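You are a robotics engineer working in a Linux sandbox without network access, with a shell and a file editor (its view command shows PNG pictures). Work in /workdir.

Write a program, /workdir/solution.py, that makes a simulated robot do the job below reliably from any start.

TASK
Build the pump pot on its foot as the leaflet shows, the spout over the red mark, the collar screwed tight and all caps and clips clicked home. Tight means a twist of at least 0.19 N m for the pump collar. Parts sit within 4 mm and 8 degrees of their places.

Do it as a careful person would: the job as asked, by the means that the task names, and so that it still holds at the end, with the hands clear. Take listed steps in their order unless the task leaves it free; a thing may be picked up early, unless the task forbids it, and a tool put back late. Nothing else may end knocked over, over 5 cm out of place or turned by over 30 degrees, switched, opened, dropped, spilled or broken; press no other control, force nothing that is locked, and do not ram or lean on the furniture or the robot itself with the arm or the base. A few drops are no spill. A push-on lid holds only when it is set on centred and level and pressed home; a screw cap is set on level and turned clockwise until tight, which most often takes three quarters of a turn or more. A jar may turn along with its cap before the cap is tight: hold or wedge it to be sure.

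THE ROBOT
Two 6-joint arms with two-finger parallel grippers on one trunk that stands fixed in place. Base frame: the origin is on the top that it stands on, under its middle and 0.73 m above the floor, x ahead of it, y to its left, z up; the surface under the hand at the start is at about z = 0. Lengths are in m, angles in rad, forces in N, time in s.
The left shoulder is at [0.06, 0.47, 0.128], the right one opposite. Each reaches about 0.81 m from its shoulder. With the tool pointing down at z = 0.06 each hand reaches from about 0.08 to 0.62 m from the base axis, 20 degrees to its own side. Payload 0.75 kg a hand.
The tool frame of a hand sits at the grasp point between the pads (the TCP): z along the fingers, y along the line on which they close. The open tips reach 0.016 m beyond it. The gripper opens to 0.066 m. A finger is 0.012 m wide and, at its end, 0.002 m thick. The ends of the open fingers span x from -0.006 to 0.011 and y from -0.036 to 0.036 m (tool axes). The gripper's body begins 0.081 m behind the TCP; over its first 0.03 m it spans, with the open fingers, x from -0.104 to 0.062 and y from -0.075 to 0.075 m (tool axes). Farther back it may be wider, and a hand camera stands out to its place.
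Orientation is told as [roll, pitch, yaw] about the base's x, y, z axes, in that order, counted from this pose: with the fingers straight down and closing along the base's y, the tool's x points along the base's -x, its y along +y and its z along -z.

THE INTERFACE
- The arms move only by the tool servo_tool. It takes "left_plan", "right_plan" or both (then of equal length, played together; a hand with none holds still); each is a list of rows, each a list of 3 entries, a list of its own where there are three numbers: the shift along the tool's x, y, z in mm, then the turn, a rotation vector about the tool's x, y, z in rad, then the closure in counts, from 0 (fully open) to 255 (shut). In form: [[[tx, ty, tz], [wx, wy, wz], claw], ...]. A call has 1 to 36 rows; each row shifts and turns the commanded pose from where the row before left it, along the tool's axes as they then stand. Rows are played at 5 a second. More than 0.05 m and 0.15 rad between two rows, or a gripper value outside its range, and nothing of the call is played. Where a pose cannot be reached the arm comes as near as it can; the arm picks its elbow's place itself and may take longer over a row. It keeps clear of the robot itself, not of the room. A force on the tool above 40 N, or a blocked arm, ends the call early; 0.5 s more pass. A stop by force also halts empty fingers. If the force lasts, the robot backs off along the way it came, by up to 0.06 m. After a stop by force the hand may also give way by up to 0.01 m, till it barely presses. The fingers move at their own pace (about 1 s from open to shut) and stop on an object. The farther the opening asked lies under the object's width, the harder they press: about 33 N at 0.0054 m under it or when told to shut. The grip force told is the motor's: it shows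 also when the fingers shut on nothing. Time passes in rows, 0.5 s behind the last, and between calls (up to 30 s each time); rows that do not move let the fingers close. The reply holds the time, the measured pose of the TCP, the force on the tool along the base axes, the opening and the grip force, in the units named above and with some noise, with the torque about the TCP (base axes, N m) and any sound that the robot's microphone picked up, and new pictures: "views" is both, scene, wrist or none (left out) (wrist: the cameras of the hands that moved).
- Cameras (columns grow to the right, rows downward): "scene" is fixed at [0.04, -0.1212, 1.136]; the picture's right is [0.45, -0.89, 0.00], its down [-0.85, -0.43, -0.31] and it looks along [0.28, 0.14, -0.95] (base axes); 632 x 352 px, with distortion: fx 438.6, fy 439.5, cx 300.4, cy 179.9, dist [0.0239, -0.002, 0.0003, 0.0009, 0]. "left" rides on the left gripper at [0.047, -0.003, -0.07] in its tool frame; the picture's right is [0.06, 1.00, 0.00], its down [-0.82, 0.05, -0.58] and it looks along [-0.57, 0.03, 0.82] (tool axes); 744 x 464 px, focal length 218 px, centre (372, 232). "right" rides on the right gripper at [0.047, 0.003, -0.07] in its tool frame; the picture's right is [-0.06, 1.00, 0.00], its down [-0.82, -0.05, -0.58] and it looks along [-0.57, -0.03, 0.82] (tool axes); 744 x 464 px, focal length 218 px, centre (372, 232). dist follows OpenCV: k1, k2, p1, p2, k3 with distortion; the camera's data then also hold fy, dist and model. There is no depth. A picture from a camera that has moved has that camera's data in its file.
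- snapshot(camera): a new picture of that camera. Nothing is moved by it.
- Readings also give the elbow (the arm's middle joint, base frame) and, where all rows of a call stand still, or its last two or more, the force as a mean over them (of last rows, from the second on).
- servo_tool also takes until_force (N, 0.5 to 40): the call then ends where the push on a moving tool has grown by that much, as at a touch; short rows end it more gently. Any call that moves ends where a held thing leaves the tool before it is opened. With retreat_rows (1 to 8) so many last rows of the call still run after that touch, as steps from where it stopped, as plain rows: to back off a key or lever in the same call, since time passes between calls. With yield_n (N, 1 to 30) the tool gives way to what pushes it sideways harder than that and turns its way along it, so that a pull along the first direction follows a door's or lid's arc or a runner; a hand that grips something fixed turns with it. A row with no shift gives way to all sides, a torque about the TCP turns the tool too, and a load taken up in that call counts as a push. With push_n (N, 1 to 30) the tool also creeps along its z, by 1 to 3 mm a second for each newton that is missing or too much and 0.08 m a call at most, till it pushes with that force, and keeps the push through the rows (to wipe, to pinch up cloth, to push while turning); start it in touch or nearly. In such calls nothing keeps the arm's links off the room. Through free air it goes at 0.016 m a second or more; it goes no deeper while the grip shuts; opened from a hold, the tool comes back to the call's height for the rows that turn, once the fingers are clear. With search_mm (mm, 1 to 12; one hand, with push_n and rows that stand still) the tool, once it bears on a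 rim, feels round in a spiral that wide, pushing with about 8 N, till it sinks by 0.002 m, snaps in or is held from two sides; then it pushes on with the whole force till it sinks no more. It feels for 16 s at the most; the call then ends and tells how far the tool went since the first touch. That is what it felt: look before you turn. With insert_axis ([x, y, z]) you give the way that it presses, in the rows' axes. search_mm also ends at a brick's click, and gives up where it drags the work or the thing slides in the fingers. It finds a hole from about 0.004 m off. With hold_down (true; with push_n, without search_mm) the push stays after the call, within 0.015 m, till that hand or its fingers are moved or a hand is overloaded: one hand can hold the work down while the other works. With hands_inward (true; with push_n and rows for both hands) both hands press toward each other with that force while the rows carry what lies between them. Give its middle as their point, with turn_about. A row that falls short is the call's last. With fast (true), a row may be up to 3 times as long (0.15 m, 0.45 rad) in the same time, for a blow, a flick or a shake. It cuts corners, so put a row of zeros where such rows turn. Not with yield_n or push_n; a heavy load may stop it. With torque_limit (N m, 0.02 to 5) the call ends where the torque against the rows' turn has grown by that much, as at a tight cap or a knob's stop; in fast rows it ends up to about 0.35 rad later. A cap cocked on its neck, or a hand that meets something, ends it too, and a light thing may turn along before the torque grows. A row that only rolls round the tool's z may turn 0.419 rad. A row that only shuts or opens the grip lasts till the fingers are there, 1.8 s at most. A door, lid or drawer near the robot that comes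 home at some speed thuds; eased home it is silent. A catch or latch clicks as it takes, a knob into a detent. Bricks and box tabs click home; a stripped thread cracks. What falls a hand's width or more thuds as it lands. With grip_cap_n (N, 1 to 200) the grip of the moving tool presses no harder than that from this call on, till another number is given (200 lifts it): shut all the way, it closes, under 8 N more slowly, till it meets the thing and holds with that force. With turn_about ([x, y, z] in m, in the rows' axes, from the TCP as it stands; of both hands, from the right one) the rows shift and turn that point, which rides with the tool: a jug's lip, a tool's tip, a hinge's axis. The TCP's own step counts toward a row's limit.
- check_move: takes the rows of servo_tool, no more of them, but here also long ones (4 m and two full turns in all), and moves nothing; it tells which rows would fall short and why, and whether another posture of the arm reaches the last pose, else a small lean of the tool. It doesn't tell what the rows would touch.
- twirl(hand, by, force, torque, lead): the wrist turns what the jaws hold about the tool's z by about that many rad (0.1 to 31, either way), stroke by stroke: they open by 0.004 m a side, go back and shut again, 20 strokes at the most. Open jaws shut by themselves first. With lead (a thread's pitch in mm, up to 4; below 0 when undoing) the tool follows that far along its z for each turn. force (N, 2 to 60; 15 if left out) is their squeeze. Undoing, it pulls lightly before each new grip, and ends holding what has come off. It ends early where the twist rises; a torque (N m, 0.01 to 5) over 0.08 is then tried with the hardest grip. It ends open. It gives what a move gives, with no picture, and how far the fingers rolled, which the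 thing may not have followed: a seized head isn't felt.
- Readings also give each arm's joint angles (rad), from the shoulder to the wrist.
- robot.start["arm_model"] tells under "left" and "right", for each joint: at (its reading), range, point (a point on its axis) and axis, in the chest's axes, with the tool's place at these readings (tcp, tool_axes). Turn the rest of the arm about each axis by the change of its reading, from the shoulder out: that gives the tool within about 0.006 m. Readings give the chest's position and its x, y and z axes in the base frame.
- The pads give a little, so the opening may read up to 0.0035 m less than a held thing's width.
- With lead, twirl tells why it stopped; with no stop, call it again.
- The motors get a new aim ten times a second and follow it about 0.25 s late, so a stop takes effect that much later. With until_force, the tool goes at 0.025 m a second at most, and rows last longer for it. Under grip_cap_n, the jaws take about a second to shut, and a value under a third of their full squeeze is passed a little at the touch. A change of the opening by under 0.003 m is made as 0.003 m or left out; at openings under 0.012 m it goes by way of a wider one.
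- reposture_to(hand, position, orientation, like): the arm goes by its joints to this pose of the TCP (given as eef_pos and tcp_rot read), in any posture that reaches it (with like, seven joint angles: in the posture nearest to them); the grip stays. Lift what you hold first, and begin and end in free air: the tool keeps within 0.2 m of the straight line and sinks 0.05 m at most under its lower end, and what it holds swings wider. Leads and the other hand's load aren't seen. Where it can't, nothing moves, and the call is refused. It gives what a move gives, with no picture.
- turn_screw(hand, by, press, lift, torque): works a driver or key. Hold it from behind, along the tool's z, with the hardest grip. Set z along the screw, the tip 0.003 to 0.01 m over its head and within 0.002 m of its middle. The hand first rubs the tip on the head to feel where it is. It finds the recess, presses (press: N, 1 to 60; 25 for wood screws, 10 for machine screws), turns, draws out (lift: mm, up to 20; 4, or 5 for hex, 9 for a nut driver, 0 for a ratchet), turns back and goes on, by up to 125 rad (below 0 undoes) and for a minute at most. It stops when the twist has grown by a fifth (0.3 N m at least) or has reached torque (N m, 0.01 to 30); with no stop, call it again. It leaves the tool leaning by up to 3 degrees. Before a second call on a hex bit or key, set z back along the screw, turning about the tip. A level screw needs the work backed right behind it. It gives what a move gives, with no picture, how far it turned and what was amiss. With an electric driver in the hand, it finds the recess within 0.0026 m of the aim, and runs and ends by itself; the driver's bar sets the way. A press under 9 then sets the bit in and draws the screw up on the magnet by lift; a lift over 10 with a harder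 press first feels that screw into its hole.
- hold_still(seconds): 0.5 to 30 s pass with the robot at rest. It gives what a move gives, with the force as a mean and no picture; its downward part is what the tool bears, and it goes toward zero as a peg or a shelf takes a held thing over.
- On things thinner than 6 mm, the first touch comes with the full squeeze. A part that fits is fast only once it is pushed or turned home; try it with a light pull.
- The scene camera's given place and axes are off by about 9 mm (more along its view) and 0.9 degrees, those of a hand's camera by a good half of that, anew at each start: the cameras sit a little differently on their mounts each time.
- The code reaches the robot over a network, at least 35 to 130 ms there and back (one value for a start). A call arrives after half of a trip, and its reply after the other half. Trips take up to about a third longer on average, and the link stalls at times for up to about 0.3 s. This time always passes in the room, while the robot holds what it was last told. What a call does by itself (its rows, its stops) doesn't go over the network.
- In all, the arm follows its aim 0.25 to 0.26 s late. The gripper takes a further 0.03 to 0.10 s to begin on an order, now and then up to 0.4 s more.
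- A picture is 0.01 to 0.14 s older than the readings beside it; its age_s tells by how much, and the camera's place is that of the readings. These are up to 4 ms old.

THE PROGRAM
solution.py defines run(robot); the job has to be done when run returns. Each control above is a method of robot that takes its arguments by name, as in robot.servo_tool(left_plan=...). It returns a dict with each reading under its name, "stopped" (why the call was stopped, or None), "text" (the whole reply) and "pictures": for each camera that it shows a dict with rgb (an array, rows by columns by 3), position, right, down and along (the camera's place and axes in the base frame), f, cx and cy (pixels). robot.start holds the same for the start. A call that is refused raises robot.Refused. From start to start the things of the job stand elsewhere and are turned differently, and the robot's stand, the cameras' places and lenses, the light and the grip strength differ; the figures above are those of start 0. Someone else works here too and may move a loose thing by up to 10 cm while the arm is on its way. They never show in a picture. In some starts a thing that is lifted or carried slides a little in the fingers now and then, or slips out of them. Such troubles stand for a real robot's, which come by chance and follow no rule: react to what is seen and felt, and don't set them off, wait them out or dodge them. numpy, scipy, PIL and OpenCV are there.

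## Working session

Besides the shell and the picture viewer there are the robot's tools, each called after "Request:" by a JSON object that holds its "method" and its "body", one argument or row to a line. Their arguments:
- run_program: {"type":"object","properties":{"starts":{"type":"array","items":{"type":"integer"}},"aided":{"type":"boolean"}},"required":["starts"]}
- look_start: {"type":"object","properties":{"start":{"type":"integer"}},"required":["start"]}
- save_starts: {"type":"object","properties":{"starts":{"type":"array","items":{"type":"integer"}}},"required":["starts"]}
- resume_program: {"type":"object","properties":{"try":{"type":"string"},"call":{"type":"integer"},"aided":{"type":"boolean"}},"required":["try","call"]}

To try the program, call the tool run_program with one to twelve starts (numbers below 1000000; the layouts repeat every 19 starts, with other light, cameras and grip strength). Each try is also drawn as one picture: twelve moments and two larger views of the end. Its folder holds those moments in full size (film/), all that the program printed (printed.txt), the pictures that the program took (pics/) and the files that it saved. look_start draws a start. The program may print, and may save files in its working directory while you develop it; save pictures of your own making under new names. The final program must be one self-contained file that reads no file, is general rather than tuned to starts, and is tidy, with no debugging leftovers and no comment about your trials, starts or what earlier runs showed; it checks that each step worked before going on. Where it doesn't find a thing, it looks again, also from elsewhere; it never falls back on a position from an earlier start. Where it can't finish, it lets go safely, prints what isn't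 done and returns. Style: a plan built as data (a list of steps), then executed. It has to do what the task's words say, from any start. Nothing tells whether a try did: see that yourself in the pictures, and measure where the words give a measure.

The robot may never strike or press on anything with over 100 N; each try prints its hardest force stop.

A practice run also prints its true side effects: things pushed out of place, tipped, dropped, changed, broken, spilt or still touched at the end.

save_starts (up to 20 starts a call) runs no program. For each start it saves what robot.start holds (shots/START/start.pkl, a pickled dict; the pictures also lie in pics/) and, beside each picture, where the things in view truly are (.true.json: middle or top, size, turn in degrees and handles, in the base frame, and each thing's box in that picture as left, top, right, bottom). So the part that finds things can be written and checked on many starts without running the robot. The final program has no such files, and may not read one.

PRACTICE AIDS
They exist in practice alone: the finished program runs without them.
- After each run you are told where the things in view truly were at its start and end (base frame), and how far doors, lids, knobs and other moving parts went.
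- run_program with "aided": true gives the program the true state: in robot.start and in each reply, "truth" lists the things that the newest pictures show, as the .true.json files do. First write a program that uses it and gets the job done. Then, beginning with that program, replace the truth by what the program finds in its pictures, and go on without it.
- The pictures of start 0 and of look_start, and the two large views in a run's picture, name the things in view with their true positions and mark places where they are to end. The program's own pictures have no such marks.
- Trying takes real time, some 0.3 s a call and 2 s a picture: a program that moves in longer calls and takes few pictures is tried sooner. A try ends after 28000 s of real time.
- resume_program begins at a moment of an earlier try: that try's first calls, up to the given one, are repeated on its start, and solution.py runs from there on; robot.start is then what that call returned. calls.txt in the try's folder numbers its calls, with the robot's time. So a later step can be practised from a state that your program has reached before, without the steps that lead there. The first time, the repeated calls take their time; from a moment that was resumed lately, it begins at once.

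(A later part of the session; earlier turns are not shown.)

```bash
cd /workdir && cat src/s1_geom.py src/s2_parts.py
```

```text
"""Builds the pump pot on its foot, in the order of the leaflet.

The arms first look over the table; the parts that they see also calibrate the arms and their cameras.
Then the steps of PLAN are carried out: each part is found, taken, measured in the hand, set in its place
and checked there. Poses are 4 x 4 matrices in the base frame; lengths are in m, those of shapes in mm.
"""
from contextlib import suppress
from copy import copy
from dataclasses import dataclass

import cv2
import numpy as np
from scipy.optimize import least_squares
from scipy.spatial import ConvexHull
from scipy.spatial.transform import Rotation

UP = np.array([0.0, 0.0, 1.0])
X, Y, Z = 0, 1, 2
RANDOM = np.random.default_rng(0)


class Trouble(Exception):
    """Something did not go as meant."""


class NoWay(Trouble):
    """An arm cannot get where it is wanted; it has not moved."""


class NoRoom(NoWay):
    """A hand has no room where it would have to let a part go."""


# ---------------------------------------------------------------- geometry

def norm(v):
    return np.sqrt((v * v).sum(-1))


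def unit(v):
    return v / np.maximum(norm(v), 1e-12)[..., None]


def pose(rotation=np.eye(3), position=(0, 0, 0)):
    T = np.eye(4)
    T[:3, :3], T[:3, 3] = rotation, position
    return T


def shift(x=0.0, y=0.0, z=0.0):
    return pose(position=(x, y, z))


def turn(axis, angle):
    """The turn about one of the axes X, Y, Z; an array of angles gives an array of poses."""
    i, j = (axis + 1) % 3, (axis + 2) % 3
    T = np.zeros(np.shape(angle) + (4, 4))
    T[..., axis, axis] = T[..., 3, 3] = 1
    T[..., i, i] = T[..., j, j] = np.cos(angle)
    T[..., j, i] = np.sin(angle)
    T[..., i, j] = -T[..., j, i]
    return T


def inv(T):
    return np.linalg.inv(T)


def apply(T, points):
    return points @ T[:3, :3].T + T[:3, 3]


def twist(x):
    """The pose of a rotation vector and a shift, given as six numbers."""
    return pose(Rotation.from_rotvec(x[:3]).as_matrix(), x[3:])


def untwist(T):
    return np.r_[Rotation.from_matrix(T[:3, :3]).as_rotvec(), T[:3, 3]]


def tilt_of(T):
    return np.arccos(np.clip(T[2, 2], -1, 1))


def yaw_of(T):
    return np.arctan2(T[1, 0] - T[0, 1], T[0, 0] + T[1, 1])


def wrap(angle):
    return (angle + np.pi) % (2 * np.pi) - np.pi


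# ---------------------------------------------------------------- shapes

def box(x0, x1, y0, y1, z0, z1):
    return [(x, y, z) for x in (x0, x1) for y in (y0, y1) for z in (z0, z1)]


def prism(outline, half_width):
    return [(x, y, z) for x in (-half_width, half_width) for y, z in outline]


class Shape:
    """A profile of (r, z) points, anticlockwise, turned about z, and convex blocks given by their corners."""

    def __init__(self, profile=(), blocks=()):
        self.profile = np.array(profile, float).reshape(-1, 2) / 1000
        self.sides = np.roll(self.profile, -1, 0) - self.profile
        self.normals = unit(self.sides[:, ::-1] * [1, -1])
        self.blocks = [np.array(corners, float) / 1000 for corners in blocks]
        self.planes, self.lines = [], []
        for corners in self.blocks:
            hull = ConvexHull(corners)
            self.planes.append(np.unique(hull.equations.round(6), axis=0))
            for face, neighbours in enumerate(hull.neighbors):
                for k, other in enumerate(neighbours):
                    n0, n1 = hull.equations[[face, other], :3]
                    if other > face and n0 @ n1 < 0.99:
                        self.lines.append((*corners[np.delete(hull.simplices[face], k)], n0, n1))
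        self.points = np.vstack(self.blocks + [self.wire(0.022)])
        ring = turn(Z, np.arange(16) * np.pi / 8)[:, :3, :3]
        self.pieces = [np.linspace(b[:, None], b, 6).reshape(-1, 3) for b in self.blocks]
        self.pieces += [(ring @ [[r0, r1], [0, 0], [z0, z1]]).swapaxes(1, 2).reshape(-1, 3) for (r0, z0), (r1, z1)
                                     in zip(self.profile, self.profile + self.sides) if z1 > z0]
        self.low, self.high = self.points.min(0), self.points.max(0)
        self.middle = (self.low + self.high) / 2
        self.radius = norm(self.points - self.middle).max()

    def wire(self, step):
        """Points spread over the turned surface and along the edges of the blocks."""
        points = [np.linspace(a, b, int(norm(b - a) / step) + 2) for a, b, _, _ in self.lines]
        for start, side in zip(self.profile, self.sides):
            for r, z in np.linspace(start, start + side, int(norm(side) / step) + 1, endpoint=False):
                angles = np.linspace(0, 2 * np.pi, 4 * int(1.6 * r / step + 1.6), endpoint=False)
                points.append(np.c_[r * np.cos(angles), r * np.sin(angles), z + 0 * angles])
        return np.vstack(points)

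    def distance(self, points):
        """How far the points lie outside the shape."""
        nearest = np.full(len(points), np.inf)
        if len(self.profile):
            r = np.hypot(points[:, :1], points[:, 1:2]) - self.profile[:, 0]
            z = points[:, 2:] - self.profile[:, 1]
            dr, dz = self.sides.T
            along = np.clip((r * dr + z * dz) / (dr * dr + dz * dz), 0, 1)
            crossed = ((z < 0) != (z < dz)) & ((r * dz < z * dr) == (dz > 0))
            nearest = np.hypot(r - along * dr, z - along * dz).min(1) * (1 - 2 * (crossed.sum(1) % 2))
        for planes in self.planes:
            beyond = points @ planes[:, :3].T + planes[:, 3]
            nearest = np.minimum(nearest, beyond.max(1))
        return nearest

    def hides(self, eye, points):
        """Which of the points the shape hides from the eye."""
        rays = points - eye
        hidden = np.zeros(len(points), bool)
        if len(self.profile):
            a, b = self.normals.T
            c = (self.normals * self.profile).sum(1) - b * eye[2]
            e = b * rays[:, 2:]
            square = a * a * (rays[:, :2] ** 2).sum(1)[:, None] - e * e
            square = np.where(abs(square) < 1e-16, 1e-16, square)
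            linear = a * a * (rays[:, :2] @ eye[:2])[:, None] + c * e
            root = linear ** 2 - square * (a * a * (eye[:2] @ eye[:2]) - c * c)
            for sign in (-1, 1):
                t = (sign * np.sqrt(np.maximum(root, 0)) - linear) / square
                r = np.hypot(eye[0] + t * rays[:, :1], eye[1] + t * rays[:, 1:2]) - self.profile[:, 0]
                z = eye[2] + t * rays[:, 2:] - self.profile[:, 1]
                along = (r * self.sides[:, 0] + z * self.sides[:, 1]) / (self.sides ** 2).sum(1)
                on_side = (root > -1e-16) & (along >= 0) & (along <= 1) & (abs(r * a + z * b) < 1e-5)
                hidden |= (on_side & (t > 0) & (t < 1)).any(1)
        for planes in self.planes:
            slope = rays @ planes[:, :3].T
            t = -(planes[:, :3] @ eye + planes[:, 3]) / np.where(abs(slope) < 1e-12, 1e-12, slope)
            hidden |= np.where(slope < 0, t, 0).max(1, initial=0) < np.where(slope >= 0, t, 1).min(1, initial=1)
        return hidden

    def edges(self, eye, step):
        """Points on the edges that the eye sees, their tangents and normals, and which lie on the outline."""
        found = []

        def add(points, *vectors):
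            found.append([points] + [np.broadcast_to(v, points.shape) for v in vectors])

        def shares(length):
            count = int(length / step + 0.6)
            return (np.arange(count)[:, None] + 0.5) / max(count, 1)

        away, bearing = np.hypot(eye[0], eye[1]), np.arctan2(eye[1], eye[0])
        for i, (r, z) in enumerate(self.profile):
            n0, n1, side = self.normals[i - 1], self.normals[i], self.sides[i]
            if r > 0:
                angles = bearing + np.linspace(0, 2 * np.pi, int(2 * np.pi * r / step) + 6, endpoint=False)
                out = np.c_[np.cos(angles), np.sin(angles), 0 * angles]
                add(out * r + UP * z, out[:, [1, 0, 2]] * [-1, 1, 0], out * n0[0] + UP * n0[1],
                    out * n1[0] + UP * n1[1])
            grazing = n1[0] * r - n1[1] * (eye[2] - z)
            if abs(grazing) < abs(n1[0]) * away and r + side[0] / 2 > 0:
                line = self.profile[i] + shares(norm(side)) * side
                for sign in (-1, 1):
                    angle = bearing + sign * np.arccos(grazing / n1[0] / away)
                    out = np.array([np.cos(angle), np.sin(angle), 0])
                    normal, lean = out * n1[0] + UP * n1[1], unit(eye - out * r - UP * z) * 0.3
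                    add(line[:, :1] * out + line[:, 1:] * UP, unit(out * side[0] + UP * side[1]),
                        normal + lean, normal - lean)
        for a, b, n0, n1 in self.lines:
            add(a + shares(norm(b - a)) * (b - a), unit(b - a), n0, n1)
        points, tangents, n0, n1 = (np.concatenate(column) for column in zip(*found))
        facing0, facing1 = ((n * (eye - points)).sum(1) > 0 for n in (n0, n1))
        normals, outline = unit(n0 + n1), facing0 != facing1
        keep = outline | (facing0 & ((n0 * n1).sum(1) < 0.85))
        keep[keep] = ~self.hides(eye, points[keep] + normals[keep] * 2e-4)
        return points[keep], tangents[keep], normals[keep], outline[keep]


# ---------------------------------------------------------------- the parts

PAD = np.array([0.003, 0.0, 0.012])     # the point of the tool, just behind the fingertips, that a pinch is made at
FULL_OPEN = 0.0659


@dataclass
class Part:
    """A thing on the table. It stands on z = 0 of its own frame as it will stand in the pot."""
    shape: Shape
    colour: str
    pinches: tuple = ()     # (pose in the part with y along the closing line, width, pitches about that line)
    spins: int = 24         # in how many directions about its z it can be pinched
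    keyed: bool = False     # whether its turn about z matters in the pot
    squeeze: float = 200    # the most force that it is held with; little for what is soft
    rests: tuple = (np.eye(4),)     # the poses in which it can lie on the table
    fallen: tuple = ()      # those in which it may lie besides, after a fall
    cues: tuple = ()        # what it is looked for by, besides its colour
    alike: tuple = ()       # other poses that it can be taken in: end for end, or leant over by the closing fingers
    rise: float = 0.012     # how far it is lifted straight up
    weak_pinches: tuple = ()        # those that only do to move it to a better place
    key: str = ""           # the colour of its blocks, if only they show how it is turned

    def __post_init__(self):
        spun = turn(Z, np.arange(self.spins) * 2 * np.pi / self.spins)
        kinds = [(at, width, pitch) for at, width, pitches in [*self.pinches, *self.weak_pinches]
                 for pitch in np.radians(pitches)]
        self.grasps = np.array([spun @ at @ turn(Y, np.pi + pitch) @ shift(*-PAD) for at, _, pitch in kinds])
        self.widths = np.array([width for _, width, _ in kinds])
        self.slants = np.array([pitch for _, _, pitch in kinds])
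        self.weak = np.where(np.arange(len(kinds)) < sum(len(pinch[2]) for pinch in self.pinches), 0, np.inf)[:, None]


def across(z, diameter, most=45):
    return [(shift(z=z / 1000), diameter / 1000, range(-most, most + 1, 15))]


def by_wall(z, radius, most=45):
    return [(shift(0, side * radius / 1000, z / 1000), 0.003, range(-most, most + 1, 15)) for side in (-1, 1)]


def hoop(inner, outer, height):
    return [(inner, 0), (outer - 0.7, 0), (outer, 0.9), (outer, height - 1), (outer - 0.8, height), (inner, height)]


def lying(height, lean, along):
    """The pose of a part whose z leans by so many degrees, with the point so far along it at that height."""
    return shift(z=height / 1000) @ turn(Y, np.radians(lean)) @ shift(z=-along / 1000)


def end_for_end(height):
    return (shift(z=height / 1000) @ turn(X, np.pi),)


def mirrored(*blocks):
    return [[(side * x, y, z) for x, y, z in block] for block in blocks for side in (-1, 1)]


FOOT = Shape([(0, 0), (60, 0), (60, 6.5), (59.2, 7.6), (12, 7.6), (12, 13), (10.5, 14.5), (4.9, 14.5), (4.9, 29.7),
              (3.5, 31.5), (0, 31.5)], [[(x, y, z) for x, y in ((-11, -58), (11, -58), (0, -72)) for z in (0, 8)]])
PAN = Shape([(5.5, 0), (57.3, 0), (58, 1), (58, 27), (57.3, 28), (56, 28), (54.7, 26.5), (54.7, 4), (5.5, 4)])
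LINER = Shape([(0, 0), (20.9, 0), (32.6, 8.4), (40.9, 17.6), (43.8, 29.4), (43.8, 86), (40.9, 98.6), (33.8, 108.6),
               (21, 113.4), (21, 133.7), (17.1, 133.7), (17.1, 108.6), (0, 108.6)])
SHOULDER = Shape([(55, 0), (58, 0), (58, 19.3), (56.4, 22.5), (28.2, 22.5), (28.2, 82.2), (25.9, 82.2), (25.9, 22.5),
                  (21.2, 22.5), (21.2, 19.5), (55, 19.5)],
                 mirrored(box(7.8, 10.7, -52.4, -31.1, 22.5, 31.2), box(35.7, 39, -10.5, 10.5, 22.5, 34.8),
                          box(49.1, 52.4, -10.5, 10.5, 22.5, 34.8), box(39, 49.1, 7.8, 10.5, 22.5, 34.8),
                          box(39, 49.1, -10.5, -7.8, 22.5, 34.8)))
RISER = Shape([(0, 0), (4, 0), (4, 104.7), (12.7, 104.7), (16, 108.1), (16, 119.1), (23.3, 119.1), (23.3, 132.2),
               (22.4, 133), (0, 133)])
SPOUT = Shape(blocks=[prism([(26.7, 0), (26.7, 18.5), (-12, 18.5), (-26.7, 7.1), (-26.7, 0)], 6.7)])
BELLOWS = Shape([(11.9, 0), (23, 0), (24.5, 1.5), (24.5, 25.5), (23.6, 27.7), (13.4, 27.7), (11.9, 26)])
SPRING = Shape([(8.3, 0.7), (9.1, 0.7), (10.3, 1.9), (10.3, 25.1), (9.1, 26.3), (8.3, 26.3)])
PLATE = Shape([(0, 0), (24.7, 0), (24.7, 3.7), (15, 3.7), (15, 26.1), (13.5, 27.7), (0, 27.7)])
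COLLAR = Shape([(29, 0), (31.9, 0), (31.9, 8.7), (27.9, 11.2), (27.9, 21.3), (15.6, 21.3), (15.6, 19), (26, 19),
                (29, 9)])
PRESS_CAP = Shape([(0, 0), (20.9, 0), (20.9, 11.4), (18.4, 13.7), (0, 13.7)])
HANDLE = Shape(blocks=mirrored(box(39.4, 48.9, -6.1, 6.1, 0, 115.6))
               + [prism([(-6.1, 115.6), (6.1, 115.6), (6.1, 126), (4.1, 128), (-4.1, 128), (-6.1, 126)], 48.9)])
HOLDER = Shape(blocks=[box(-57.9, 57.9, -19.8, 19.8, 0, 7)]
               + mirrored(box(30.3, 57.9, 8.3, 17.7, 7, 33), box(30.3, 57.9, -17.7, -8.3, 7, 33)))
STAND = Shape([(0, 0), (35.6, 0), (35.6, 7.5), (34.6, 8.5), (11, 8.5), (11, 68.3), (10, 69.3), (6.6, 69.3),
               (4.6, 67.3), (4.6, 8.5), (0, 8.5)])

SHELF = Shape(blocks=[box(0, 12, -224, 224, 124, 136), box(24, 90, -218, -206, 0, 124), box(24, 90, 206, 218, 0, 124)])

JACKET_PINCHES = [(shift(-way * aside, side * 0.0527, z), 0.003, [way * pitch]) for way in (-1, 1) for side in (-1, 1)
                  for aside, z, pitch in ((0.004, 0.122, 38), (0.007, 0.126, 47), (0.008, 0.1285, 55))]
RISER_PINCHES = [(shift(z=z), 0.008, (-135, -120, -105, -90, -75, -60, -45, 45, 60, 75, 90, 105, 120, 135)) for z in (0.09, 0.055)]
SPOUT_PINCHES = [(shift(0, y, 0.0145) @ turn(Z, side * np.pi / 2), 0.0134, range(-45, 46, 15))
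                 for y in (0.0, -0.008) for side in (-1, 1)]
SPOUT_PINCHES += [(turn(Z, half) @ shift(0.0038 * np.sin(np.radians(pitch)), 0, 0.0048 + 0.0038 * np.cos(np.radians(pitch))),
                   0.0534, [pitch]) for half in (0, np.pi) for pitch in (-60, -52, -45, -38, -30, 30, 38, 45, 52, 60)]
SPOUT_PINCHES += [(shift(0, 0.004, 0.0092) @ turn(Y, side * np.pi / 2) @ turn(Z, half * np.pi / 2), 0.0185, range(-45, 46, 15))
                  for side in (-1, 1) for half in (-1, 1)]

PARTS = {
    "foot": Part(FOOT, "black", keyed=True, key="red"),
    "ball ring": Part(Shape(hoop(12.6, 28, 8)), "yellow", across(6.5, 56, 30)),
    "bottom pan": Part(PAN, "cream", by_wall(14, 56.1, 30)),
    "pivot cap": Part(Shape(hoop(0, 9, 16)), "gold", across(9, 18), fallen=(lying(9, 90, 8),)),
    "liner seat": Part(Shape([(9.7, 0), (29, 0), (29, 22.8), (9.7, 17.8)]), "orange", across(14, 58), squeeze=9),
    "glass liner": Part(LINER, "metal", across(121, 42), fallen=(lying(43.8, 90, 60),)),
    "steel jacket": Part(Shape([(51.3, 0), (54, 0), (54, 130), (51.3, 130)]), "metal", by_wall(116, 52.7, 30),
                         rests=(np.eye(4), lying(54, 90, 65)), alike=end_for_end(130), cues=("bright",),
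                         weak_pinches=JACKET_PINCHES),
    "trim band": Part(Shape(hoop(55, 58.3, 16)), "red", by_wall(13.5, 56.6, 15)),
    "neck seal": Part(Shape(hoop(22.4, 27.8, 8)), "blue", by_wall(7.2, 25.1, 15)),
    "shoulder": Part(SHOULDER, "cream", across(66, 56.4), keyed=True, key="cream"),
    "riser tube": Part(RISER, "black", across(127, 46.6, 90), weak_pinches=RISER_PINCHES, rests=(lying(13.6, 80.8, 67),), cues=("metal",)),
    "spout": Part(SPOUT, "black", SPOUT_PINCHES, spins=1, keyed=True,
                  rests=(np.eye(4), lying(6.7, 90, 9), lying(6.7, -90, 9))),
    "bellows": Part(BELLOWS, "white", across(23, 49), squeeze=12, fallen=(lying(24.5, 90, 14),)),
    "spring": Part(SPRING, "metal", across(21, 21.4), fallen=(lying(10.7, 90, 13.5),), alike=end_for_end(27)),
    "push plate": Part(PLATE, "tan", across(20, 30)),
    "collar": Part(COLLAR, "black", across(16.5, 60, 30)),
    "press cap": Part(PRESS_CAP, "red", across(7.5, 41.8)),
    "handle": Part(HANDLE, "black", [(shift(z=0.123), 0.0122, (-15, -22, -30, -37, -45, -52, -60))], spins=2, rise=0.034,
                   alike=tuple(shift(z=0.013) @ turn(X, lean) @ shift(z=-0.013) for lean in (-0.11, 0.11))),
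    "handle holder": Part(HOLDER, "wood", spins=2),
    "shelf": Part(SHELF, "wood"),
    "riser stand": Part(STAND, "metal"),
    "tower": Part(SHOULDER, "cream", [(shift(z=0.055), 0.0564, (-90, -80, -70, 70, 80, 90))]),
}
```

```bash
cd /workdir && cat src/s3_see.py src/s4_arm.py
```

```text
# ---------------------------------------------------------------- pictures

SWELL = 0.5     # pixels
SPHERE = unit(np.array([p for p in np.ndindex(3, 3, 3) if p != (1, 1, 1)]) - 1.0)


def fingertips(width):
    """The front half of the two fingers, in the tool's frame."""
    half = width * 500
    return Shape(blocks=[[(x, side * half, 16) for x in (-2.1, 8.3)]
                         + [(x, side * (half + y), -32) for x in (-16.6, 17.9) for y in (3.4, 21)] for side in (-1, 1)])


def finger_backs(width):
    half = width * 500
    return Shape(blocks=[[(x, side * (half + y), z) for z, xs, ys in ((-30, (-17, 18), (2.5, 22)),
                                                                      (-52, (-28, 29), (4.5, 29)),
                                                                      (-62, (-28, 29), (5, 29)))
                          for x in xs for y in ys] for side in (-1, 1)])


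def camera_pose(picture):
    axes = np.c_[picture["right"], picture["down"], picture["along"]]
    return pose(Rotation.from_matrix(axes).as_matrix(), picture["position"])


class View:
    """A picture of an arm's camera, the pose T of that camera, and the pixels that the robot itself leaves free."""

    def __init__(self, picture, arm, balls):
        self.rgb, self.f = picture["rgb"], picture["f"]
        self.centre = np.array([picture["cx"], picture["cy"]]) - 0.5
        self.arm, self.q, self.width, self.balls = arm, arm.q, arm.width, balls
        self.shades = None
        self.orient()

    def orient(self):
        """Places the camera by the arm's calibration as it now stands."""
        self.tool = self.arm.tool(self.q)
        self.T = self.tool @ self.arm.lens()
        self.own = [(fingertips(self.width + 0.001), self.tool)]
        self.free = np.pad(np.ones_like(self.rgb[8:, 8:, 0]), 4)
        for corners in finger_backs(self.width).blocks:
            self.mask(apply(self.tool, corners))
        for *middle, radius in self.balls:
            self.mask(middle + SPHERE * radius)

    def pixels(self, local):
        return local[..., :2] / np.maximum(local[..., 2:], 1e-3) * self.f + self.centre

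    def project(self, points):
        return self.pixels(apply(inv(self.T), points))

    def mask(self, points):
        """Takes the convex hull of the points out of the free pixels."""
        local = apply(inv(self.T), points)
        if (local[:, 2] > 0.004).sum() > 2:
            corners = np.clip(self.pixels(local[local[:, 2] > 0.004]), -3e4, 3e4).astype(np.int32)
            cv2.fillConvexPoly(self.free, cv2.convexHull(corners), 0)

    def without(self, things):
        """The same view with the pixels of these things taken out."""
        view = copy(self)
        view.free = np.ones_like(self.free)
        for shape, T in things:
            for piece in shape.pieces:
                view.mask(apply(T, piece))
        view.free = self.free & cv2.erode(view.free, np.ones((5, 5), np.uint8))
        return view

    def pick(self, image, uv):
        rows, columns = self.free.shape
        return image[np.clip(uv[..., 1] + 0.5, 0, rows - 1).astype(int), np.clip(uv[..., 0] + 0.5, 0, columns - 1).astype(int)]

    def sees(self, uv):
        return self.pick(self.free, uv) > 0

    def outline(self, shape, T, others=(), spacing=3.0):
        """Where the edges of a shape at T show: points in the base frame, their pixels and normals there."""
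        M = inv(self.T) @ T
        eye = inv(M)[:3, 3]
        step = spacing * max(norm(eye - shape.middle), 0.06) / self.f
        points, tangents, normals, rim = shape.edges(eye, step)
        local = apply(M, points)
        uv = self.pixels(local)
        keep = (local[:, 2] > 0.01) & self.sees(uv)
        middle = apply(T, shape.middle) - self.T[:3, 3]
        for other, at in list(others) + self.own:
            there = apply(at, other.middle) - self.T[:3, 3]
            nearest = middle * np.clip(there @ middle / (middle @ middle), 0, 1)
            if keep.any() and norm(there - nearest) < other.radius + shape.radius:
                into = inv(at) @ T
                keep[keep] = ~other.hides(apply(into, eye), apply(into, points[keep] + normals[keep] * 5e-4))
        points, tangents, normals, rim, local, uv = (a[keep] for a in (points, tangents, normals, rim, local, uv))
        across_edge = unit(self.pixels(local + tangents @ M[:3, :3].T * 1e-4) - uv)[:, ::-1] * [1, -1]
        outward = self.pixels(local + normals @ M[:3, :3].T * 1e-4) - uv
        across_edge *= np.where((outward * across_edge).sum(1) < 0, -1, 1)[:, None]
        return apply(T, points), uv, across_edge, rim

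    def sample(self, image, uv):
        flat = uv.reshape(len(uv), -1, 2).astype(np.float32)
        values = cv2.remap(image, flat, None, cv2.INTER_CUBIC, borderMode=cv2.BORDER_REPLICATE)
        return values.reshape(uv.shape[:-1] + image.shape[2:])

    def steps(self, uv, normals, reach):
        """The steps in colour along each normal, every half pixel out to the reach: offsets and strengths."""
        d = np.arange(-reach - 1.25, reach + 1.3, 0.5)
        beside = np.array([-1.3, 0, 1.3])[:, None] * (normals[:, ::-1] * [1, -1])[:, None, None]
        colours = self.sample(self.rgb.astype(np.float32),
                              uv[:, None, None] + d[:, None, None] * normals[:, None, None] + beside).mean(2)
        rise = norm(colours[:, 3:] - colours[:, :-3])
        before, here, after = rise[:, :-2], rise[:, 1:-1], rise[:, 2:]
        peak = (here > before) & (here >= after)
        offsets = d[1:-4] + 0.75 + 0.25 * peak * (before - after) / np.minimum(before - 2 * here + after, -1e-6)
        contrast = here / (6 + 0.1 * colours.mean(2)[:, 2:-3])
        return offsets, peak * contrast ** 2 / (1 + contrast ** 2)

    def gradients(self, points, normals):
        """How many pixels each edge point moves along its normal for a shift of 1 m along each base axis."""
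        local = apply(inv(self.T), points)
        slope = np.c_[normals, -(normals * local[:, :2]).sum(1) / local[:, 2]] * self.f / local[:, 2:]
        return slope @ self.T[:3, :3].T


def nearest_steps(offsets, strengths, blur):
    """For every place along each normal: the step that draws an edge there most, and its strength."""
    count = offsets.shape[1]
    best, drawn, strength = np.zeros(offsets.shape), offsets.copy(), np.zeros(offsets.shape)
    for k in range(-min(int(5 * blur), count - 1), min(int(5 * blur), count - 1) + 1):
        here, there = np.s_[:, max(-k, 0):count - max(k, 0)], np.s_[:, max(k, 0):count + min(k, 0)]
        pull = strengths[there] * np.exp(-0.5 * (k / 2 / blur) ** 2)
        wins = pull > best[here]
        for table, value in ((best, pull), (drawn, offsets[there]), (strength, strengths[there])):
            np.copyto(table[here], value, where=wins)
    return drawn, strength


@dataclass
class Fit:
    T: np.ndarray
    match: float = 0.0      # the share of the edges that the pictures bear out
    count: int = 0          # how many edge points were in view
    swell: float = 0.0      # by how many pixels the outline shows wider than the shape's
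    colour: float = 0.0     # the share of them that have the part's colour

    @property
    def quality(self):
        return self.match * self.colour


def fit(shape, T, views, spread, frame=None, others=()):
    """Moves a shape from T till its edges lie on those of the pictures.

    The spread says how far it may be off: three turns and three shifts in the given frame, or in the base's axes
    about its middle. Many guesses are drawn to the edges together, and the best one is kept. The outline may also
    swell a little, as blur makes it, so that the size that a thing shows in does not count for too much.
    """
    frame = pose(position=apply(T, shape.middle)) if frame is None else frame
    spread, state, result = np.r_[spread, SWELL], np.zeros(7), Fit(T)
    for guesses, scatter, farthest in ((150, 1.0, 36), (40, 0.3, 10), (1, 0.0, 4), (1, 0.0, 3)):
        moved, swell = frame @ twist((state * spread)[:6]), state[6] * SWELL
        seen = [(view, *view.outline(shape, moved @ inv(frame) @ T, others, 4.5 if guesses > 1 else 3.0))
                for view in views]
        seen = [(view, points, uv + swell * rim[:, None] * normals, normals, rim)
                for view, points, uv, normals, rim in seen if len(points) > 3]
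        if not seen:
            return Fit(T)
        slopes = np.vstack([view.gradients(points, normals) for view, points, _, normals, _ in seen]) @ frame[:3, :3]
        levers = (np.vstack([entry[1] for entry in seen]) - moved[:3, 3]) @ frame[:3, :3]
        J = np.c_[np.cross(levers, slopes), slopes, np.concatenate([entry[4] for entry in seen])] * spread
        reach = int(np.clip(2.5 * scatter * np.percentile(norm(J), 90) + 3, 3, farthest))
        offsets, strengths = map(np.vstack, zip(*(view.steps(uv, n, reach) for view, _, uv, n, _ in seen)))
        trust = min(1.0, 60 / len(J))
        tried = RANDOM.normal(0, scatter, (guesses, 7))
        tried[0] = 0
        products, rows = (J[:, :, None] * J[:, None]).reshape(-1, 49), np.arange(len(J))
        for blur in (min(reach / 4, 4.0), min(reach / 5, 2.2), 1.2 if guesses > 1 else 0.8):
            drawn, strength = nearest_steps(offsets, strengths, blur)
            for _ in range(3):
                at = tried @ J.T
                column = np.clip(2 * (at + reach) + 0.5, 0, 4 * reach).astype(int)
                miss = drawn[rows, column] - at
                weight = strength[rows, column] * np.exp(-0.5 * (miss / blur) ** 2)
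                score = weight.sum(1) * trust - 0.5 * ((state + tried) ** 2).sum(1)
                gain = trust * 2 / blur ** 2
                tried = tried + np.linalg.solve((weight @ products).reshape(-1, 7, 7) * gain + np.eye(7),
                                                ((weight * miss) @ J * gain - state - tried)[..., None])[..., 0]
        state = state + tried[score.argmax()]
        result = Fit(frame @ twist((state * spread)[:6]) @ inv(frame) @ T, weight[score.argmax()].mean(), len(J),
                     state[6] * SWELL)
    return result


# ---------------------------------------------------------------- the arms

UPPER_ARM, UPPER_BEND, FOREARM, HAND = np.hypot(0.3, 0.06), np.arctan2(0.06, 0.3), 0.3, 0.2
JOINT_LOW = np.array([-2.9, -1.7, 0.42, -2.93, 0.22, -2.93])        # the wrist is never straightened
JOINT_HIGH = np.array([2.9, 1.15, 3.0, 2.93, 2.08, 2.93])
STIFFNESS = np.array([170.0, 230.0, 300.0, 60.0, 80.0, 20.0])                       # N m / rad
FRICTION = np.array([1.5, 16, 5.5, 1.5, 5, 2]) / 1000       # how far a moving joint lags behind its aim
SAG = np.array([0, -5, 0, 2, 0, 0]) / 1000
NEAR_ENOUGH = np.array([1.5, 4, 3, 3, 3, 4]) / 1000
SHUT, EMPTY = 255, 0.0013        # the closure of a grip, and the width under which it holds nothing
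ROLL_PITCH_YAW_ZERO = np.diag([-1.0, 1.0, -1.0])


def hand_balls(width):
    """Balls (x, y, z, radius) that fill the hand, with the room that each piece of it is to be given."""
    balls = [(x, y, z, 0.008) for x in (-0.012, 0.011) for y in np.linspace(-0.071, 0.071, 10) for z in (-0.079, -0.091)]
    balls += [(0.047, 0, -0.079, 0.019), (-0.085, 0, -0.114, 0.035), (-0.05, 0, -0.118, 0.027), (-0.028, 0, -0.086, 0.02),
              (-0.016, 0, -0.116, 0.034), (-0.01, 0, -0.157, 0.046), (0, 0, -0.2, 0.047)]
    for back in (0.002, 0.007, 0.014, 0.024, 0.038, 0.054, 0.07, 0.083):
        inner, outer = 0.07 * back, min(0.44 * back + 0.0005, 0.028)
        radius = (outer - inner) / 2
        low, high = max(-0.0021 - 0.36 * back, -0.029), min(0.0083 + 0.24 * back, 0.026)
        balls += [(x, side * (width / 2 + inner + radius), 0.016 - back, radius + 0.03 * back)
                  for side in (-1, 1) for x in np.linspace(low + radius, high - radius, 3)]
    return np.array(balls)


class Arm:
    """One arm. Its joint angles q are those that it reads; poses are true ones, by way of the calibration."""

    def __init__(self, robot, side):
        self.robot, self.side = robot, side
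        self.sign = -1 if side == "left" else 1
        self.shoulder = np.array([0.06, -0.47 * self.sign, 0.128])
        self.home = np.array([0.0, -0.35, 1.75, 0.0, 1.55, 0.0])
        self.errors = np.zeros(17)      # joint offsets, tilt and shift of the base, turn and shift of the camera
        self.sag, self.way = SAG.copy(), np.zeros(6)
        self.read(robot.start)
        self.aim, self.claw = self.q.copy(), 0
        self.mount = inv(self.links(self.q)[2]) @ camera_pose(robot.start["pictures"][side])
        self.table = None               # the colour of the table to its camera
        self.clicked = False            # whether a click was heard

    # ---- kinematics

    def links(self, q):
        """The poses of upper arm, forearm and tool of an arm without errors."""
        q = np.moveaxis(q, -1, 0)
        upper = shift(*self.shoulder) @ turn(Z, self.sign * q[0]) @ turn(Y, q[1])
        fore = upper @ shift(0.06, 0, 0.3) @ turn(Y, q[2])
        wrist = turn(Z, self.sign * q[3]) @ turn(Y, q[4]) @ turn(Z, self.sign * q[5])
        return upper, fore, fore @ shift(z=FOREARM) @ wrist @ shift(z=HAND)

    def solve(self, T):
        """The joint angles of an arm without errors; NaN where T is out of reach."""
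        wrist = T[..., :3, 3] - T[..., :3, 2] * HAND - self.shoulder
        heading = np.arctan2(wrist[..., 1], wrist[..., 0])
        cosine = ((wrist ** 2).sum(-1) - UPPER_ARM ** 2 - FOREARM ** 2) / (2 * UPPER_ARM * FOREARM)
        bend = np.arccos(np.clip(cosine, -1, 1))
        lean = (np.arctan2(norm(wrist[..., :2]), wrist[..., 2])
                - np.arctan2(FOREARM * np.sin(bend), UPPER_ARM + FOREARM * np.cos(bend)))
        M = turn(Y, -lean - bend) @ turn(Z, -heading) @ T
        roll = self.sign * np.arctan2(M[..., 1, 2], M[..., 0, 2])
        spin = self.sign * np.arctan2(M[..., 2, 1], -M[..., 2, 0])
        q = np.stack([self.sign * heading, lean - UPPER_BEND, bend + UPPER_BEND, roll,
                      np.arccos(np.clip(M[..., 2, 2], -1, 1)), spin], -1)
        return np.where((abs(cosine) < 1)[..., None], q, np.nan)

    def base(self, errors):
        return shift(*self.shoulder) @ twist(np.r_[errors[6:8], 0, errors[8:11]]) @ shift(*-self.shoulder)

    def tool(self, q=None, errors=None):
        q, errors = self.q if q is None else q, self.errors if errors is None else errors
        return self.base(errors) @ self.links(q + errors[:6])[2]

    def lens(self, errors=None):
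        """The camera in the tool's frame."""
        return self.mount @ twist((self.errors if errors is None else errors)[11:])

    def joints(self, T):
        """The joint angles that bring the tool to T; NaN where there are none."""
        q = self.solve(inv(self.base(self.errors)) @ T) - self.errors[:6]
        return np.where(((q > JOINT_LOW) & (q < JOINT_HIGH)).all(-1)[..., None], q, np.nan)

    def balls(self, q, in_hand):
        """The middles and radii of balls that fill the arm and those given in the tool's frame."""
        upper, fore, tool = (self.base(self.errors) @ link for link in self.links(q + self.errors[:6]))
        on_upper = np.array([(0, 0, 0.12, 0.05), (0, 0, 0.19, 0.045), (0, 0, 0.25, 0.045), (0, 0, 0.3, 0.05)])
        on_fore = np.c_[np.zeros((6, 2)), np.linspace(0, 0.25, 6), (0.06, 0.05, 0.04, 0.04, 0.045, 0.045)]
        sets = ((upper, on_upper), (fore, on_fore), (tool, in_hand))
        middles = [balls[:, :3] @ np.swapaxes(T[..., :3, :3], -1, -2) + T[..., None, :3, 3] for T, balls in sets]
        return np.concatenate(middles, -2), np.concatenate([balls[:, 3] for _, balls in sets])

    def give(self, point, wrench):
        """How far the aim has to lie beyond the joints for the tool to exert a torque and force at a point."""
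        T = self.tool()
        motions = [untwist(shift(*-point) @ self.tool(self.q + step) @ inv(T) @ shift(*point)) / 1e-4
                   for step in np.eye(6) * 1e-4]
        return np.array(motions) @ wrench / STIFFNESS

    # ---- motion

    def read(self, reply):
        rotation = Rotation.from_euler("xyz", reply[self.side + "_tcp_rot"]).as_matrix() @ ROLL_PITCH_YAW_ZERO
        coarse = np.array(reply[self.side + "_joint angles"])[[0, 1, 3, 4, 5, 6]]
        fine = self.solve(pose(rotation, reply[self.side + "_eef_pos"]))
        self.q = fine if abs(fine - coarse).max() < 0.03 else coarse
        self.width = reply[self.side + "_width"]
        self.force = np.array(reply[self.side + "_force"])
        self.torque = np.array(reply[self.side + "_ft_torque"])

    def play(self, aims, again=4, **options):
        """Sends the motors through a list of joint aims, one row each unless they lie too far apart."""
        qs = [self.aim]
        for aim in aims:
            step = abs(aim - qs[-1])
            count = int(max(step.sum() / 0.14, step @ [0.8, 0.8, 0.5, 0.2, 0.2, 0] / 0.048)) + 1
            move = untwist(inv(self.links(qs[-1])[2]) @ self.links(aim)[2])
            if norm(move[:3]) < 0.145 and norm(move[3:]) < 0.048 and step.max() < 0.16:
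                count = 1
            qs.extend(np.linspace(qs[-1], aim, count + 1)[1:])
        poses = self.links(np.array(qs))[2]
        moves = [untwist(inv(a) @ b) for a, b in zip(poses, poses[1:])]
        rows = [[(move[3:] * 1000).tolist(), move[:3].tolist(), self.claw] for move in moves]
        for first in range(0, len(rows), 36):
            plan = {self.side + "_plan": rows[first:first + 36]}
            if len(rows) > 4 and "hand would fall short" in self.robot.check_move(**plan)["text"]:
                raise NoWay(f"the {self.side} arm cannot go that way")
            reply = self.robot.servo_tool(**plan, **options)
            self.read(reply)
            self.aim = qs[min(first + 36, len(rows))]
            self.clicked |= any(line.startswith("heard") and ("snap" in line or "click" in line)
                                for line in reply["text"].splitlines())
            if reply["stopped"]:
                self.aim = self.q.copy()
                if "left the tool" not in reply["text"] or not again:
                    raise Trouble(f"the {self.side} arm was stopped: {reply['stopped']}")
                self.play([self.aim], again // 2)       # a soft part may only seem to have left: the width tells
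                return self.play(qs[min(norm(qs - self.q).argmin() + 1, len(rows)):], again - 1, **options)
            if "out of reach" in reply["text"] or abs(self.q - self.aim).max() > 0.15:
                self.aim = self.q + self.sag + self.way * FRICTION
                raise Trouble(f"the {self.side} arm did not get where it was sent")
            if self.claw == SHUT and self.width < EMPTY:
                self.claw -= 1
                raise Trouble(f"the {self.side} hand is empty")
        return reply

    def travel(self, waypoints, pace=1.0):
        """Goes through joint angles, gently at both ends, leading each joint by the lag of its friction."""
        path = np.vstack([np.linspace(a, b, 21)[:-1] for a, b in zip([self.q] + waypoints, waypoints)] + waypoints[-1:])
        tools = self.links(path)[2]
        effort = np.maximum(norm(np.diff(tools[:, :3, 3], axis=0)) / 0.04, norm(np.diff(path, axis=0)) / 0.13) / pace
        done = np.r_[0, np.cumsum(effort + 1e-9)]
        count = int(done[-1] + min(done[-1] * 2, 3)) + 1
        speed = np.minimum(np.minimum(np.arange(count) + 1, np.arange(count, 0, -1) * 0.7), 3)
        marks = np.cumsum(speed) / speed.sum() * done[-1]
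        qs = np.array([np.interp(marks, done, column) for column in path.T]).T
        aims = []
        for before, q in zip(np.vstack([self.q, qs]), qs):
            self.way = np.where(abs(q - before) > NEAR_ENOUGH / count, np.sign(q - before), self.way)
            aims.append(q + self.sag + self.way * FRICTION)
        self.play(aims)

    def learn(self, wanted, gain):
        self.sag = np.clip(self.sag + gain * np.clip(wanted - self.q, -0.008, 0.008), SAG - 0.035, SAG + 0.035)

    def reach(self, T):
        q = self.joints(T)
        if np.isnan(q).any():
            raise NoWay(f"the {self.side} arm cannot reach that far")
        return q

    def glide(self, T, pace=0.5):
        """Moves the tool to T along a straight line."""
        start = self.tool()
        move = untwist(inv(start) @ T)
        count = int(max(norm(move[3:]) / 0.015, norm(move[:3]) / 0.1)) + 1
        qs = [self.reach(start @ twist(move * (k + 1) / count)) for k in range(count)]
        if abs(np.diff([self.q] + qs, axis=0)).max() > 0.8:
            raise NoWay(f"the {self.side} wrist would have to swing round")
        self.travel(qs, pace)
        self.learn(qs[-1], 0.3)

    def nudge(self, T, gain=0.5, beyond=0.0):
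        """One small step toward T; in free air it learns how the joints sag."""
        wanted = self.reach(T)
        moving = abs(wanted - self.q) > NEAR_ENOUGH
        self.way = np.where(moving, np.sign(wanted - self.q), self.way)
        self.play([wanted + self.sag + self.way * FRICTION + beyond])
        self.learn(wanted, gain * (moving | (FRICTION < 0.003)))

    def settle(self, T, point=PAD, within=0.0005, tries=8):
        """Nudges till a point of the tool lies where it does at T."""
        for attempt in range(tries):
            now = self.tool()
            miss = apply(T, point) - apply(now, point)
            if max(norm(miss * [1, 1, 0.4]), 0.06 * norm(untwist(inv(now) @ T)[:3])) < within * (1 + attempt / 8):
                break
            self.nudge(T)

    def jaws(self, width, squeeze=200):
        self.claw = int(np.clip(round(SHUT * (1 - width / FULL_OPEN)), 0, SHUT))
        self.play([self.aim], grip_cap_n=squeeze)
```

```bash
cd /workdir && cat src/s5_plan.py
```

```text
# ---------------------------------------------------------------- where things are, and ways between them

BACK_OFF = 0.055        # how far behind a grasp the hand comes in from and goes back to
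RISE = 0.04             # from how high a part is set down on the table
ROOMY = 0.016           # how much wider than a part the fingers come in
STROKE = 5              # the length of a stroke round the collar, in 24ths of a turn
MAST = Shape([(0, 0), (50, 0), (50, 50), (42, 62), (38, 105), (0, 105)],
             [box(-26, 26, -26, 26, 95, 96) + box(-260, -100, -60, 60, 699, 700)])
ARM_BASE = Shape([(0, 0), (105, 0), (105, 22), (75, 22), (75, 85), (62, 185), (0, 185)])
LEAFLET = Shape(blocks=[[(x, y, z) for x, z in ((9, 124), (9, 138), (160, 400), (210, 400), (210, 124)) for y in (-224, 224)]])
ROOM = Shape(blocks=[box(205, 400, -1200, 1200, 0, 900), box(95, 210, -600, 560, 0, 80), box(-70, 210, -1200, -655, 0, 450),
                     box(-700, 0, -1200, -745, 0, 300), box(-195, -135, -750, -660, 0, 145),
                     box(-700, 210, 600, 1200, 0, 60), box(-260, 210, 620, 1200, 0, 260),
                     box(-700, 210, 760, 1200, 0, 450)])      # wall, cartons and the neighbours' things, from the shelf
UNSEEN = Shape(blocks=[box(-100, 900, -900, 900, 0, 150), box(-100, 900, 660, 900, 0, 450), box(-100, 900, -900, -660, 0, 450),
                       [(x, y, z) for x, z in ((470, 140), (620, 400), (900, 400), (900, 140)) for y in (-300, 400)]])


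@dataclass
class Hold:
    """A way to hold a part at one place."""
    arm: Arm
    grasp: np.ndarray       # the tool in the part's frame
    width: float
    cost: float
    alike: np.ndarray       # the part as the hand takes it, in the frame of the part as it lies
    room: float             # how much wider than the part the fingers come in


def opening_for(width, room):
    return min(width + room, FULL_OPEN)


def best_of(costs, count):
    """The indices of the lowest finite costs."""
    return [np.unravel_index(k, costs.shape) for k in costs.argsort(None)[:count] if np.isfinite(costs.flat[k])]


class Scene:
    def __init__(self, arms):
        self.arms = arms
        self.at = {}        # the pose of each thing that is known and in no hand
        self.held = {}      # arm: (name of the part, the tool in the part's frame)
        self.room = [(UNSEEN, shift())]
        self.pot = ["foot"]     # the parts that have been put together
        self.doubts = set()     # the things that may not be where they are thought to be

    def other(self, arm):
        return self.arms[arm is self.arms[0]]

    def things(self, but=()):
        return [(PARTS[name].shape, T) for name, T in self.at.items() if name not in but and name not in self.doubts]

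    def fixtures(self):
        bases = [(ARM_BASE, shift(*(arm.shoulder + arm.errors[8:11])[:2])) for arm in self.arms]
        return bases + [(MAST, shift())] + self.room

    def move_pot(self, motion):
        for name in self.pot:
            self.at[name] = motion @ self.at[name]

    def load(self, arm):
        """Balls in the tool's frame for the hand as it is, with what it holds."""
        balls = hand_balls(arm.width)
        if arm in self.held:
            name, grasp = self.held[arm]
            points = apply(inv(grasp), PARTS[name].shape.points)
            balls = np.vstack([balls, np.c_[points, np.zeros(len(points))]])
        return balls

    def clearance(self, arm, q, in_hand, things=None, mind_other=True, most=0.03):
        """The gap between an arm and all else for each row of joint angles, as far as it is under most."""
        middles, radii = arm.balls(q, in_hand)
        gaps = np.minimum(middles[..., 2] - radii, most)
        gaps[:, :4] = most
        corner0, corner1 = middles.min((0, 1)), middles.max((0, 1))
        for shape, T in self.fixtures() + (self.things() if things is None else things):
            middle = apply(T, shape.middle)
            if norm(middle - np.clip(middle, corner0, corner1)) < shape.radius + most + 0.06:
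                local = apply(inv(T), middles)
                near = np.maximum(shape.low - local, local - shape.high).max(-1) < radii + most
                near[:, :4] &= shape is not ARM_BASE
                gaps[near] = np.minimum(gaps[near], shape.distance(local[near]) - radii[np.nonzero(near)[1]])
        own = norm(middles[:, 10:, None] - middles[:, None, :3]).min(-1) - radii[10:] - 0.04
        gaps[:, 10:] = np.minimum(gaps[:, 10:], own)
        if mind_other:
            other = self.other(arm)
            centres, sizes = other.balls(other.q, self.load(other))
            near = norm(centres - np.clip(centres, corner0, corner1)) < sizes + most + 0.06
            for centre, size in zip(centres[near], sizes[near]):
                gaps = np.minimum(gaps, norm(middles - centre) - radii - size)
        return gaps.min(1)

    def route(self, arm, goal, margin=0.02):
        """Waypoints from where the arm is to the goal that keep clear of everything: ways grow from both ends."""
        in_hand = self.load(arm)
        ends = np.array([arm.q, goal])
        end_gaps, end_tools = self.clearance(arm, ends, in_hand), arm.tool(ends)

        def is_clear(a, b):
            path = np.linspace(a, b, int(abs(a - b) @ [3, 3, 2, 1, 1, 1] / 0.15) + 3)
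            away = norm(arm.tool(path)[:, None, :3, 3] - end_tools[:, :3, 3])
            needed = np.minimum((end_gaps - 0.002 + 0.15 * away).min(1), margin)
            return all((self.clearance(arm, path[k::3], in_hand) > needed[k::3]).all() for k in range(3))

        if is_clear(*ends):
            return [goal]
        ways = [[arm.q]], [[goal]]
        for attempt in range(800):
            wild, (own, others) = min(attempt / 60, 1.0), ways[::1 if attempt % 2 else -1]
            way = own[RANDOM.integers(len(own))]
            T = arm.tool(way[-1])
            move = (UP * RANDOM.uniform(0, 0.12) + RANDOM.normal(0, 0.05 * wild, 3)
                    + unit((arm.shoulder - T[:3, 3]) * [1, 1, 0]) * RANDOM.uniform(0, 0.1 * wild))
            via = arm.joints(shift(*move * RANDOM.uniform(0.3, 1.2)) @ T)
            if RANDOM.uniform() < 0.4 * wild:
                toward = arm.home if RANDOM.uniform() < 0.5 else others[0][0]
                via = way[-1] + (toward - way[-1]) * RANDOM.uniform(0, 1, 6) * RANDOM.uniform(0.2, 1)
            if np.isnan(via).any() or not is_clear(way[-1], via):
                continue
            own.append(way + [via])
            for other in sorted(others, key=lambda other: norm(other[-1] - via))[:2]:
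                if is_clear(via, other[-1]):
                    path = (own[-1] + other[::-1])[::1 if attempt % 2 else -1]
                    for k in range(len(path) - 2, 0, -1):
                        if is_clear(path[k - 1], path[k + 1]):
                            del path[k]
                    return path[1:]
        raise NoWay(f"the {arm.side} arm has no free way")

    def way_out(self, arm):
        """Where the hand has most room to go with what it has just picked up: straight up, or back as it came."""
        T, back = arm.tool(), -arm.tool()[:3, 2]
        moves = [unit(UP + back * share) * 0.035 for share in (0, 1, 4)]
        qs = [arm.joints(np.array([shift(*move * share) @ T for share in (0.4, 0.7, 1)])) for move in moves]
        gaps = [-1 if np.isnan(q).any() else self.clearance(arm, q, self.load(arm), most=0.015).sum() for q in qs]
        return shift(*moves[np.argmax(gaps)]) @ T

    def go(self, arm, q):
        arm.travel(self.route(arm, q), 0.7 if arm in self.held else 1.0)

    def park(self, arm):
        if abs(arm.q - arm.home)[:3].max() > 0.1:
            self.go(arm, arm.home)

    def rate(self, arm, tools, width, way, things, slack=0.0):
        """The cost of each tool pose, with the ways from it back along the fingers and by the given shift."""
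        flat = tools.reshape(-1, 4, 4)
        qs = arm.joints(np.array([flat, flat @ shift(z=-BACK_OFF), shift(*way) @ flat, flat @ shift(z=-0.02),
                                  shift(z=way[2] / 2) @ flat]))
        q = qs[0]
        strain = (3 * np.exp(-(qs[..., 4] / 0.3) ** 2) + 2 * np.exp((JOINT_LOW[2] - qs[..., 2]) / 0.25)).max(0)
        cost = strain + 0.15 * q[:, 3] ** 2 + 0.04 * q[:, 5] ** 2 + 5 * np.maximum(abs(qs - q).max((0, 2)) - 0.6, 0)
        cost, gap = np.nan_to_num(cost, nan=np.inf), np.full(len(q), np.inf)
        for station in qs:
            live = np.isfinite(cost) & (gap > 0)
            if live.any():
                gap[live] = np.minimum(gap[live], slack + self.clearance(arm, station[live], hand_balls(width),
                                                                         things, False, 0.012))
        return np.where(gap > 0, cost + 0.004 / (abs(gap) + 0.002), np.inf).reshape(tools.shape[:-2])

    def rate_grasps(self, arm, name, T, way, room, alike=np.eye(4)):
        """The cost of each grasp of a part at T, with the fingers that much wider than the part."""
        part = PARTS[name]
        costs = np.empty(part.grasps.shape[:2])
        things = self.things([name]) + [(part.shape, T)]
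        for width in np.unique(part.widths):
            kinds = part.widths == width
            costs[kinds] = self.rate(arm, T @ alike @ part.grasps[kinds], opening_for(width, room), way, things)
        return costs + 0.6 * part.slants[:, None] ** 2

    def best_hold(self, name, arm, taking, setting=np.zeros((1, 1)), alike=np.eye(4), room=ROOMY):
        """The cheapest grasp that does at both ends, by their costs."""
        part = PARTS[name]
        total = taking + (setting if part.keyed else setting.min(1, keepdims=True))
        kind, spin = np.unravel_index(total.argmin(), total.shape)
        return Hold(arm, part.grasps[kind, spin], part.widths[kind], total[kind, spin], alike, room)

    def turned_to_suit(self, arm, goal, way):
        """The goal of the held part, turned about its axis as suits the arm best."""
        name, grasp = self.held[arm]
        part = PARTS[name]
        goals = goal @ turn(Z, np.arange(1 if part.keyed else part.spins) * 2 * np.pi / part.spins)
        costs = self.rate(arm, goals @ grasp, opening_for(arm.width, 0.006), way, self.things(), 0.003)
        if not np.isfinite(costs.min()):
            raise NoRoom(f"the hand has no room to set the {name} down")
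        moves = np.array([untwist(inv(arm.tool()) @ T) for T in goals @ grasp])
        return goals[(costs + 20 * norm(moves[:, :3]) * (norm((arm.tool() @ inv(grasp) - goal)[:2, 3]) < 0.02)).argmin()]

    def lying_on(self, name):
        """The loose part, if any, that lies across this one."""
        shape = PARTS[name].shape
        for other, T in self.at.items():
            if other != name and other not in self.pot and PARTS[other].pinches and name not in self.pot:
                points = apply(T, PARTS[other].shape.wire(0.005))
                if T[:3, 2] @ UP < 0.9 and min(shape.distance(apply(inv(shift(z=z) @ self.at[name]), points)).min()
                                               for z in (0.005, 0.01, 0.02)) < 0:
                    return other
        return None

    def screwing_holds(self):
        """A grasp on the tower, and one on the collar for the other hand from which it is free to make a stroke."""
        shoulder, collar = self.at["shoulder"], self.at["collar"]
        tower, part, pairs = PARTS["tower"], PARTS["collar"], []
        for arm in self.arms:
            helper = self.other(arm)
            holding = self.rate(helper, shoulder @ tower.grasps, FULL_OPEN, UP * 0, self.things())
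            turning = self.rate_grasps(arm, "collar", collar, UP * 0.02, 0.006)
            turning = np.max([np.roll(turning, k, 1) for k in range(STROKE + 1)], 0)
            for kind, spin in best_of(turning, 12):
                grasps = part.grasps[kind, np.arange(spin, spin - STROKE - 1, -1)]
                qs = arm.joints(collar @ grasps)
                if not abs(np.diff(qs, axis=0)).max() < 0.8:
                    continue
                middles, radii = arm.balls(qs, hand_balls(FULL_OPEN))
                for index in best_of(holding, 30):
                    centres, sizes = helper.balls(helper.joints(shoulder @ tower.grasps[index]), hand_balls(FULL_OPEN))
                    gap = (norm(middles[:, :, None] - centres) - radii[:, None] - sizes).min()
                    if gap > 0.004:
                        pairs.append((turning[kind, spin] + holding[index] + 0.02 / gap,
                                      Hold(helper, tower.grasps[index], tower.widths[0], 0, np.eye(4), ROOMY),
                                      Hold(arm, grasps[0], part.widths[0], 0, np.eye(4), ROOMY)))
        if not pairs:
            raise Trouble("the hands have no room to screw the collar on")
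        return min(pairs, key=lambda pair: pair[0])[1:]

    def free_spots(self, name, rest, count):
        """Poses in which the part can be put on the table, with room round it, where both arms reach."""
        part = PARTS[name]
        spots = np.c_[RANDOM.uniform((0.12, -0.3), (0.42, 0.3), (600, 2)), np.full(600, 0.006)]
        angles = RANDOM.uniform(0, 2 * np.pi, 600)
        outline = apply(rest, part.shape.points[::len(part.shape.points) // 40 + 1])
        points = (outline @ turn(Z, -angles)[:, :3, :3] + spots[:, None]).reshape(-1, 3)
        room = np.full(len(points), 0.05)
        for shape, T in self.fixtures() + self.things([name]):
            near = norm(points - apply(T, shape.middle)) < shape.radius + 0.05
            room[near] = np.minimum(room[near], shape.distance(apply(inv(T), points[near])))
            if shape.radius < part.shape.radius:
                room.reshape(600, -1)[norm(spots - T[:3, 3]) < norm(outline[:, :2]).max()] = 0
        room = room.reshape(600, -1).min(1)
        order = np.argsort(0.06 * abs(spots[:, 1]) - room + RANDOM.uniform(0, 0.02, 600))
        return [shift(*spots[k, :2]) @ turn(Z, angles[k]) @ rest for k in order if room[k] > 0.01][:count]

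    def next_move(self, name, goal=None, way=None):
        """How to take a part, and where to set it down if it has no goal or no one grasp brings it there."""
        part, starts, stages = PARTS[name], [], []
        for alike in (np.eye(4),) + part.alike:
            room = ROOMY + 2 * norm(apply(alike, UP * part.shape.high[2])[:2])
            starts += [(arm, alike, room, 40 * (room - ROOMY)
                        + self.rate_grasps(arm, name, self.at[name], UP * part.rise, room, alike)) for arm in self.arms]

        def best_of_stages(starts):
            return min(((hold.cost * (1 if stop is None else 0.5) + further, hold, stop)
                        for arm, alike, room, first in starts for stop, costs, further in stages
                        for hold in [self.best_hold(name, arm, first, costs[arm], alike, room)]),
                       key=lambda move: move[0], default=(np.inf, None, None))

        if goal is not None:
            stages.append((None, {arm: self.rate_grasps(arm, name, goal, way, 0.008) + part.weak for arm in self.arms}, 0))
        for good_enough in (4.5, 12, 1e9):
            for rest in part.rests:
                for spot in self.free_spots(name, rest, 16) if best_of_stages(starts)[0] > good_enough else []:
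                    there = {arm: self.rate_grasps(arm, name, spot, UP * RISE, ROOMY) for arm in self.arms}
                    onward = best_of_stages([(arm, np.eye(4), ROOMY, there[arm]) for arm in self.arms])[0]
                    if goal is None or np.isfinite(onward):
                        stages.append((spot, there, 1 + (0 if goal is None else onward)))
        cost, hold, stop = best_of_stages(starts)
        if not np.isfinite(cost):
            raise Trouble(f"no hand can take the {name}")
        return hold, stop
```

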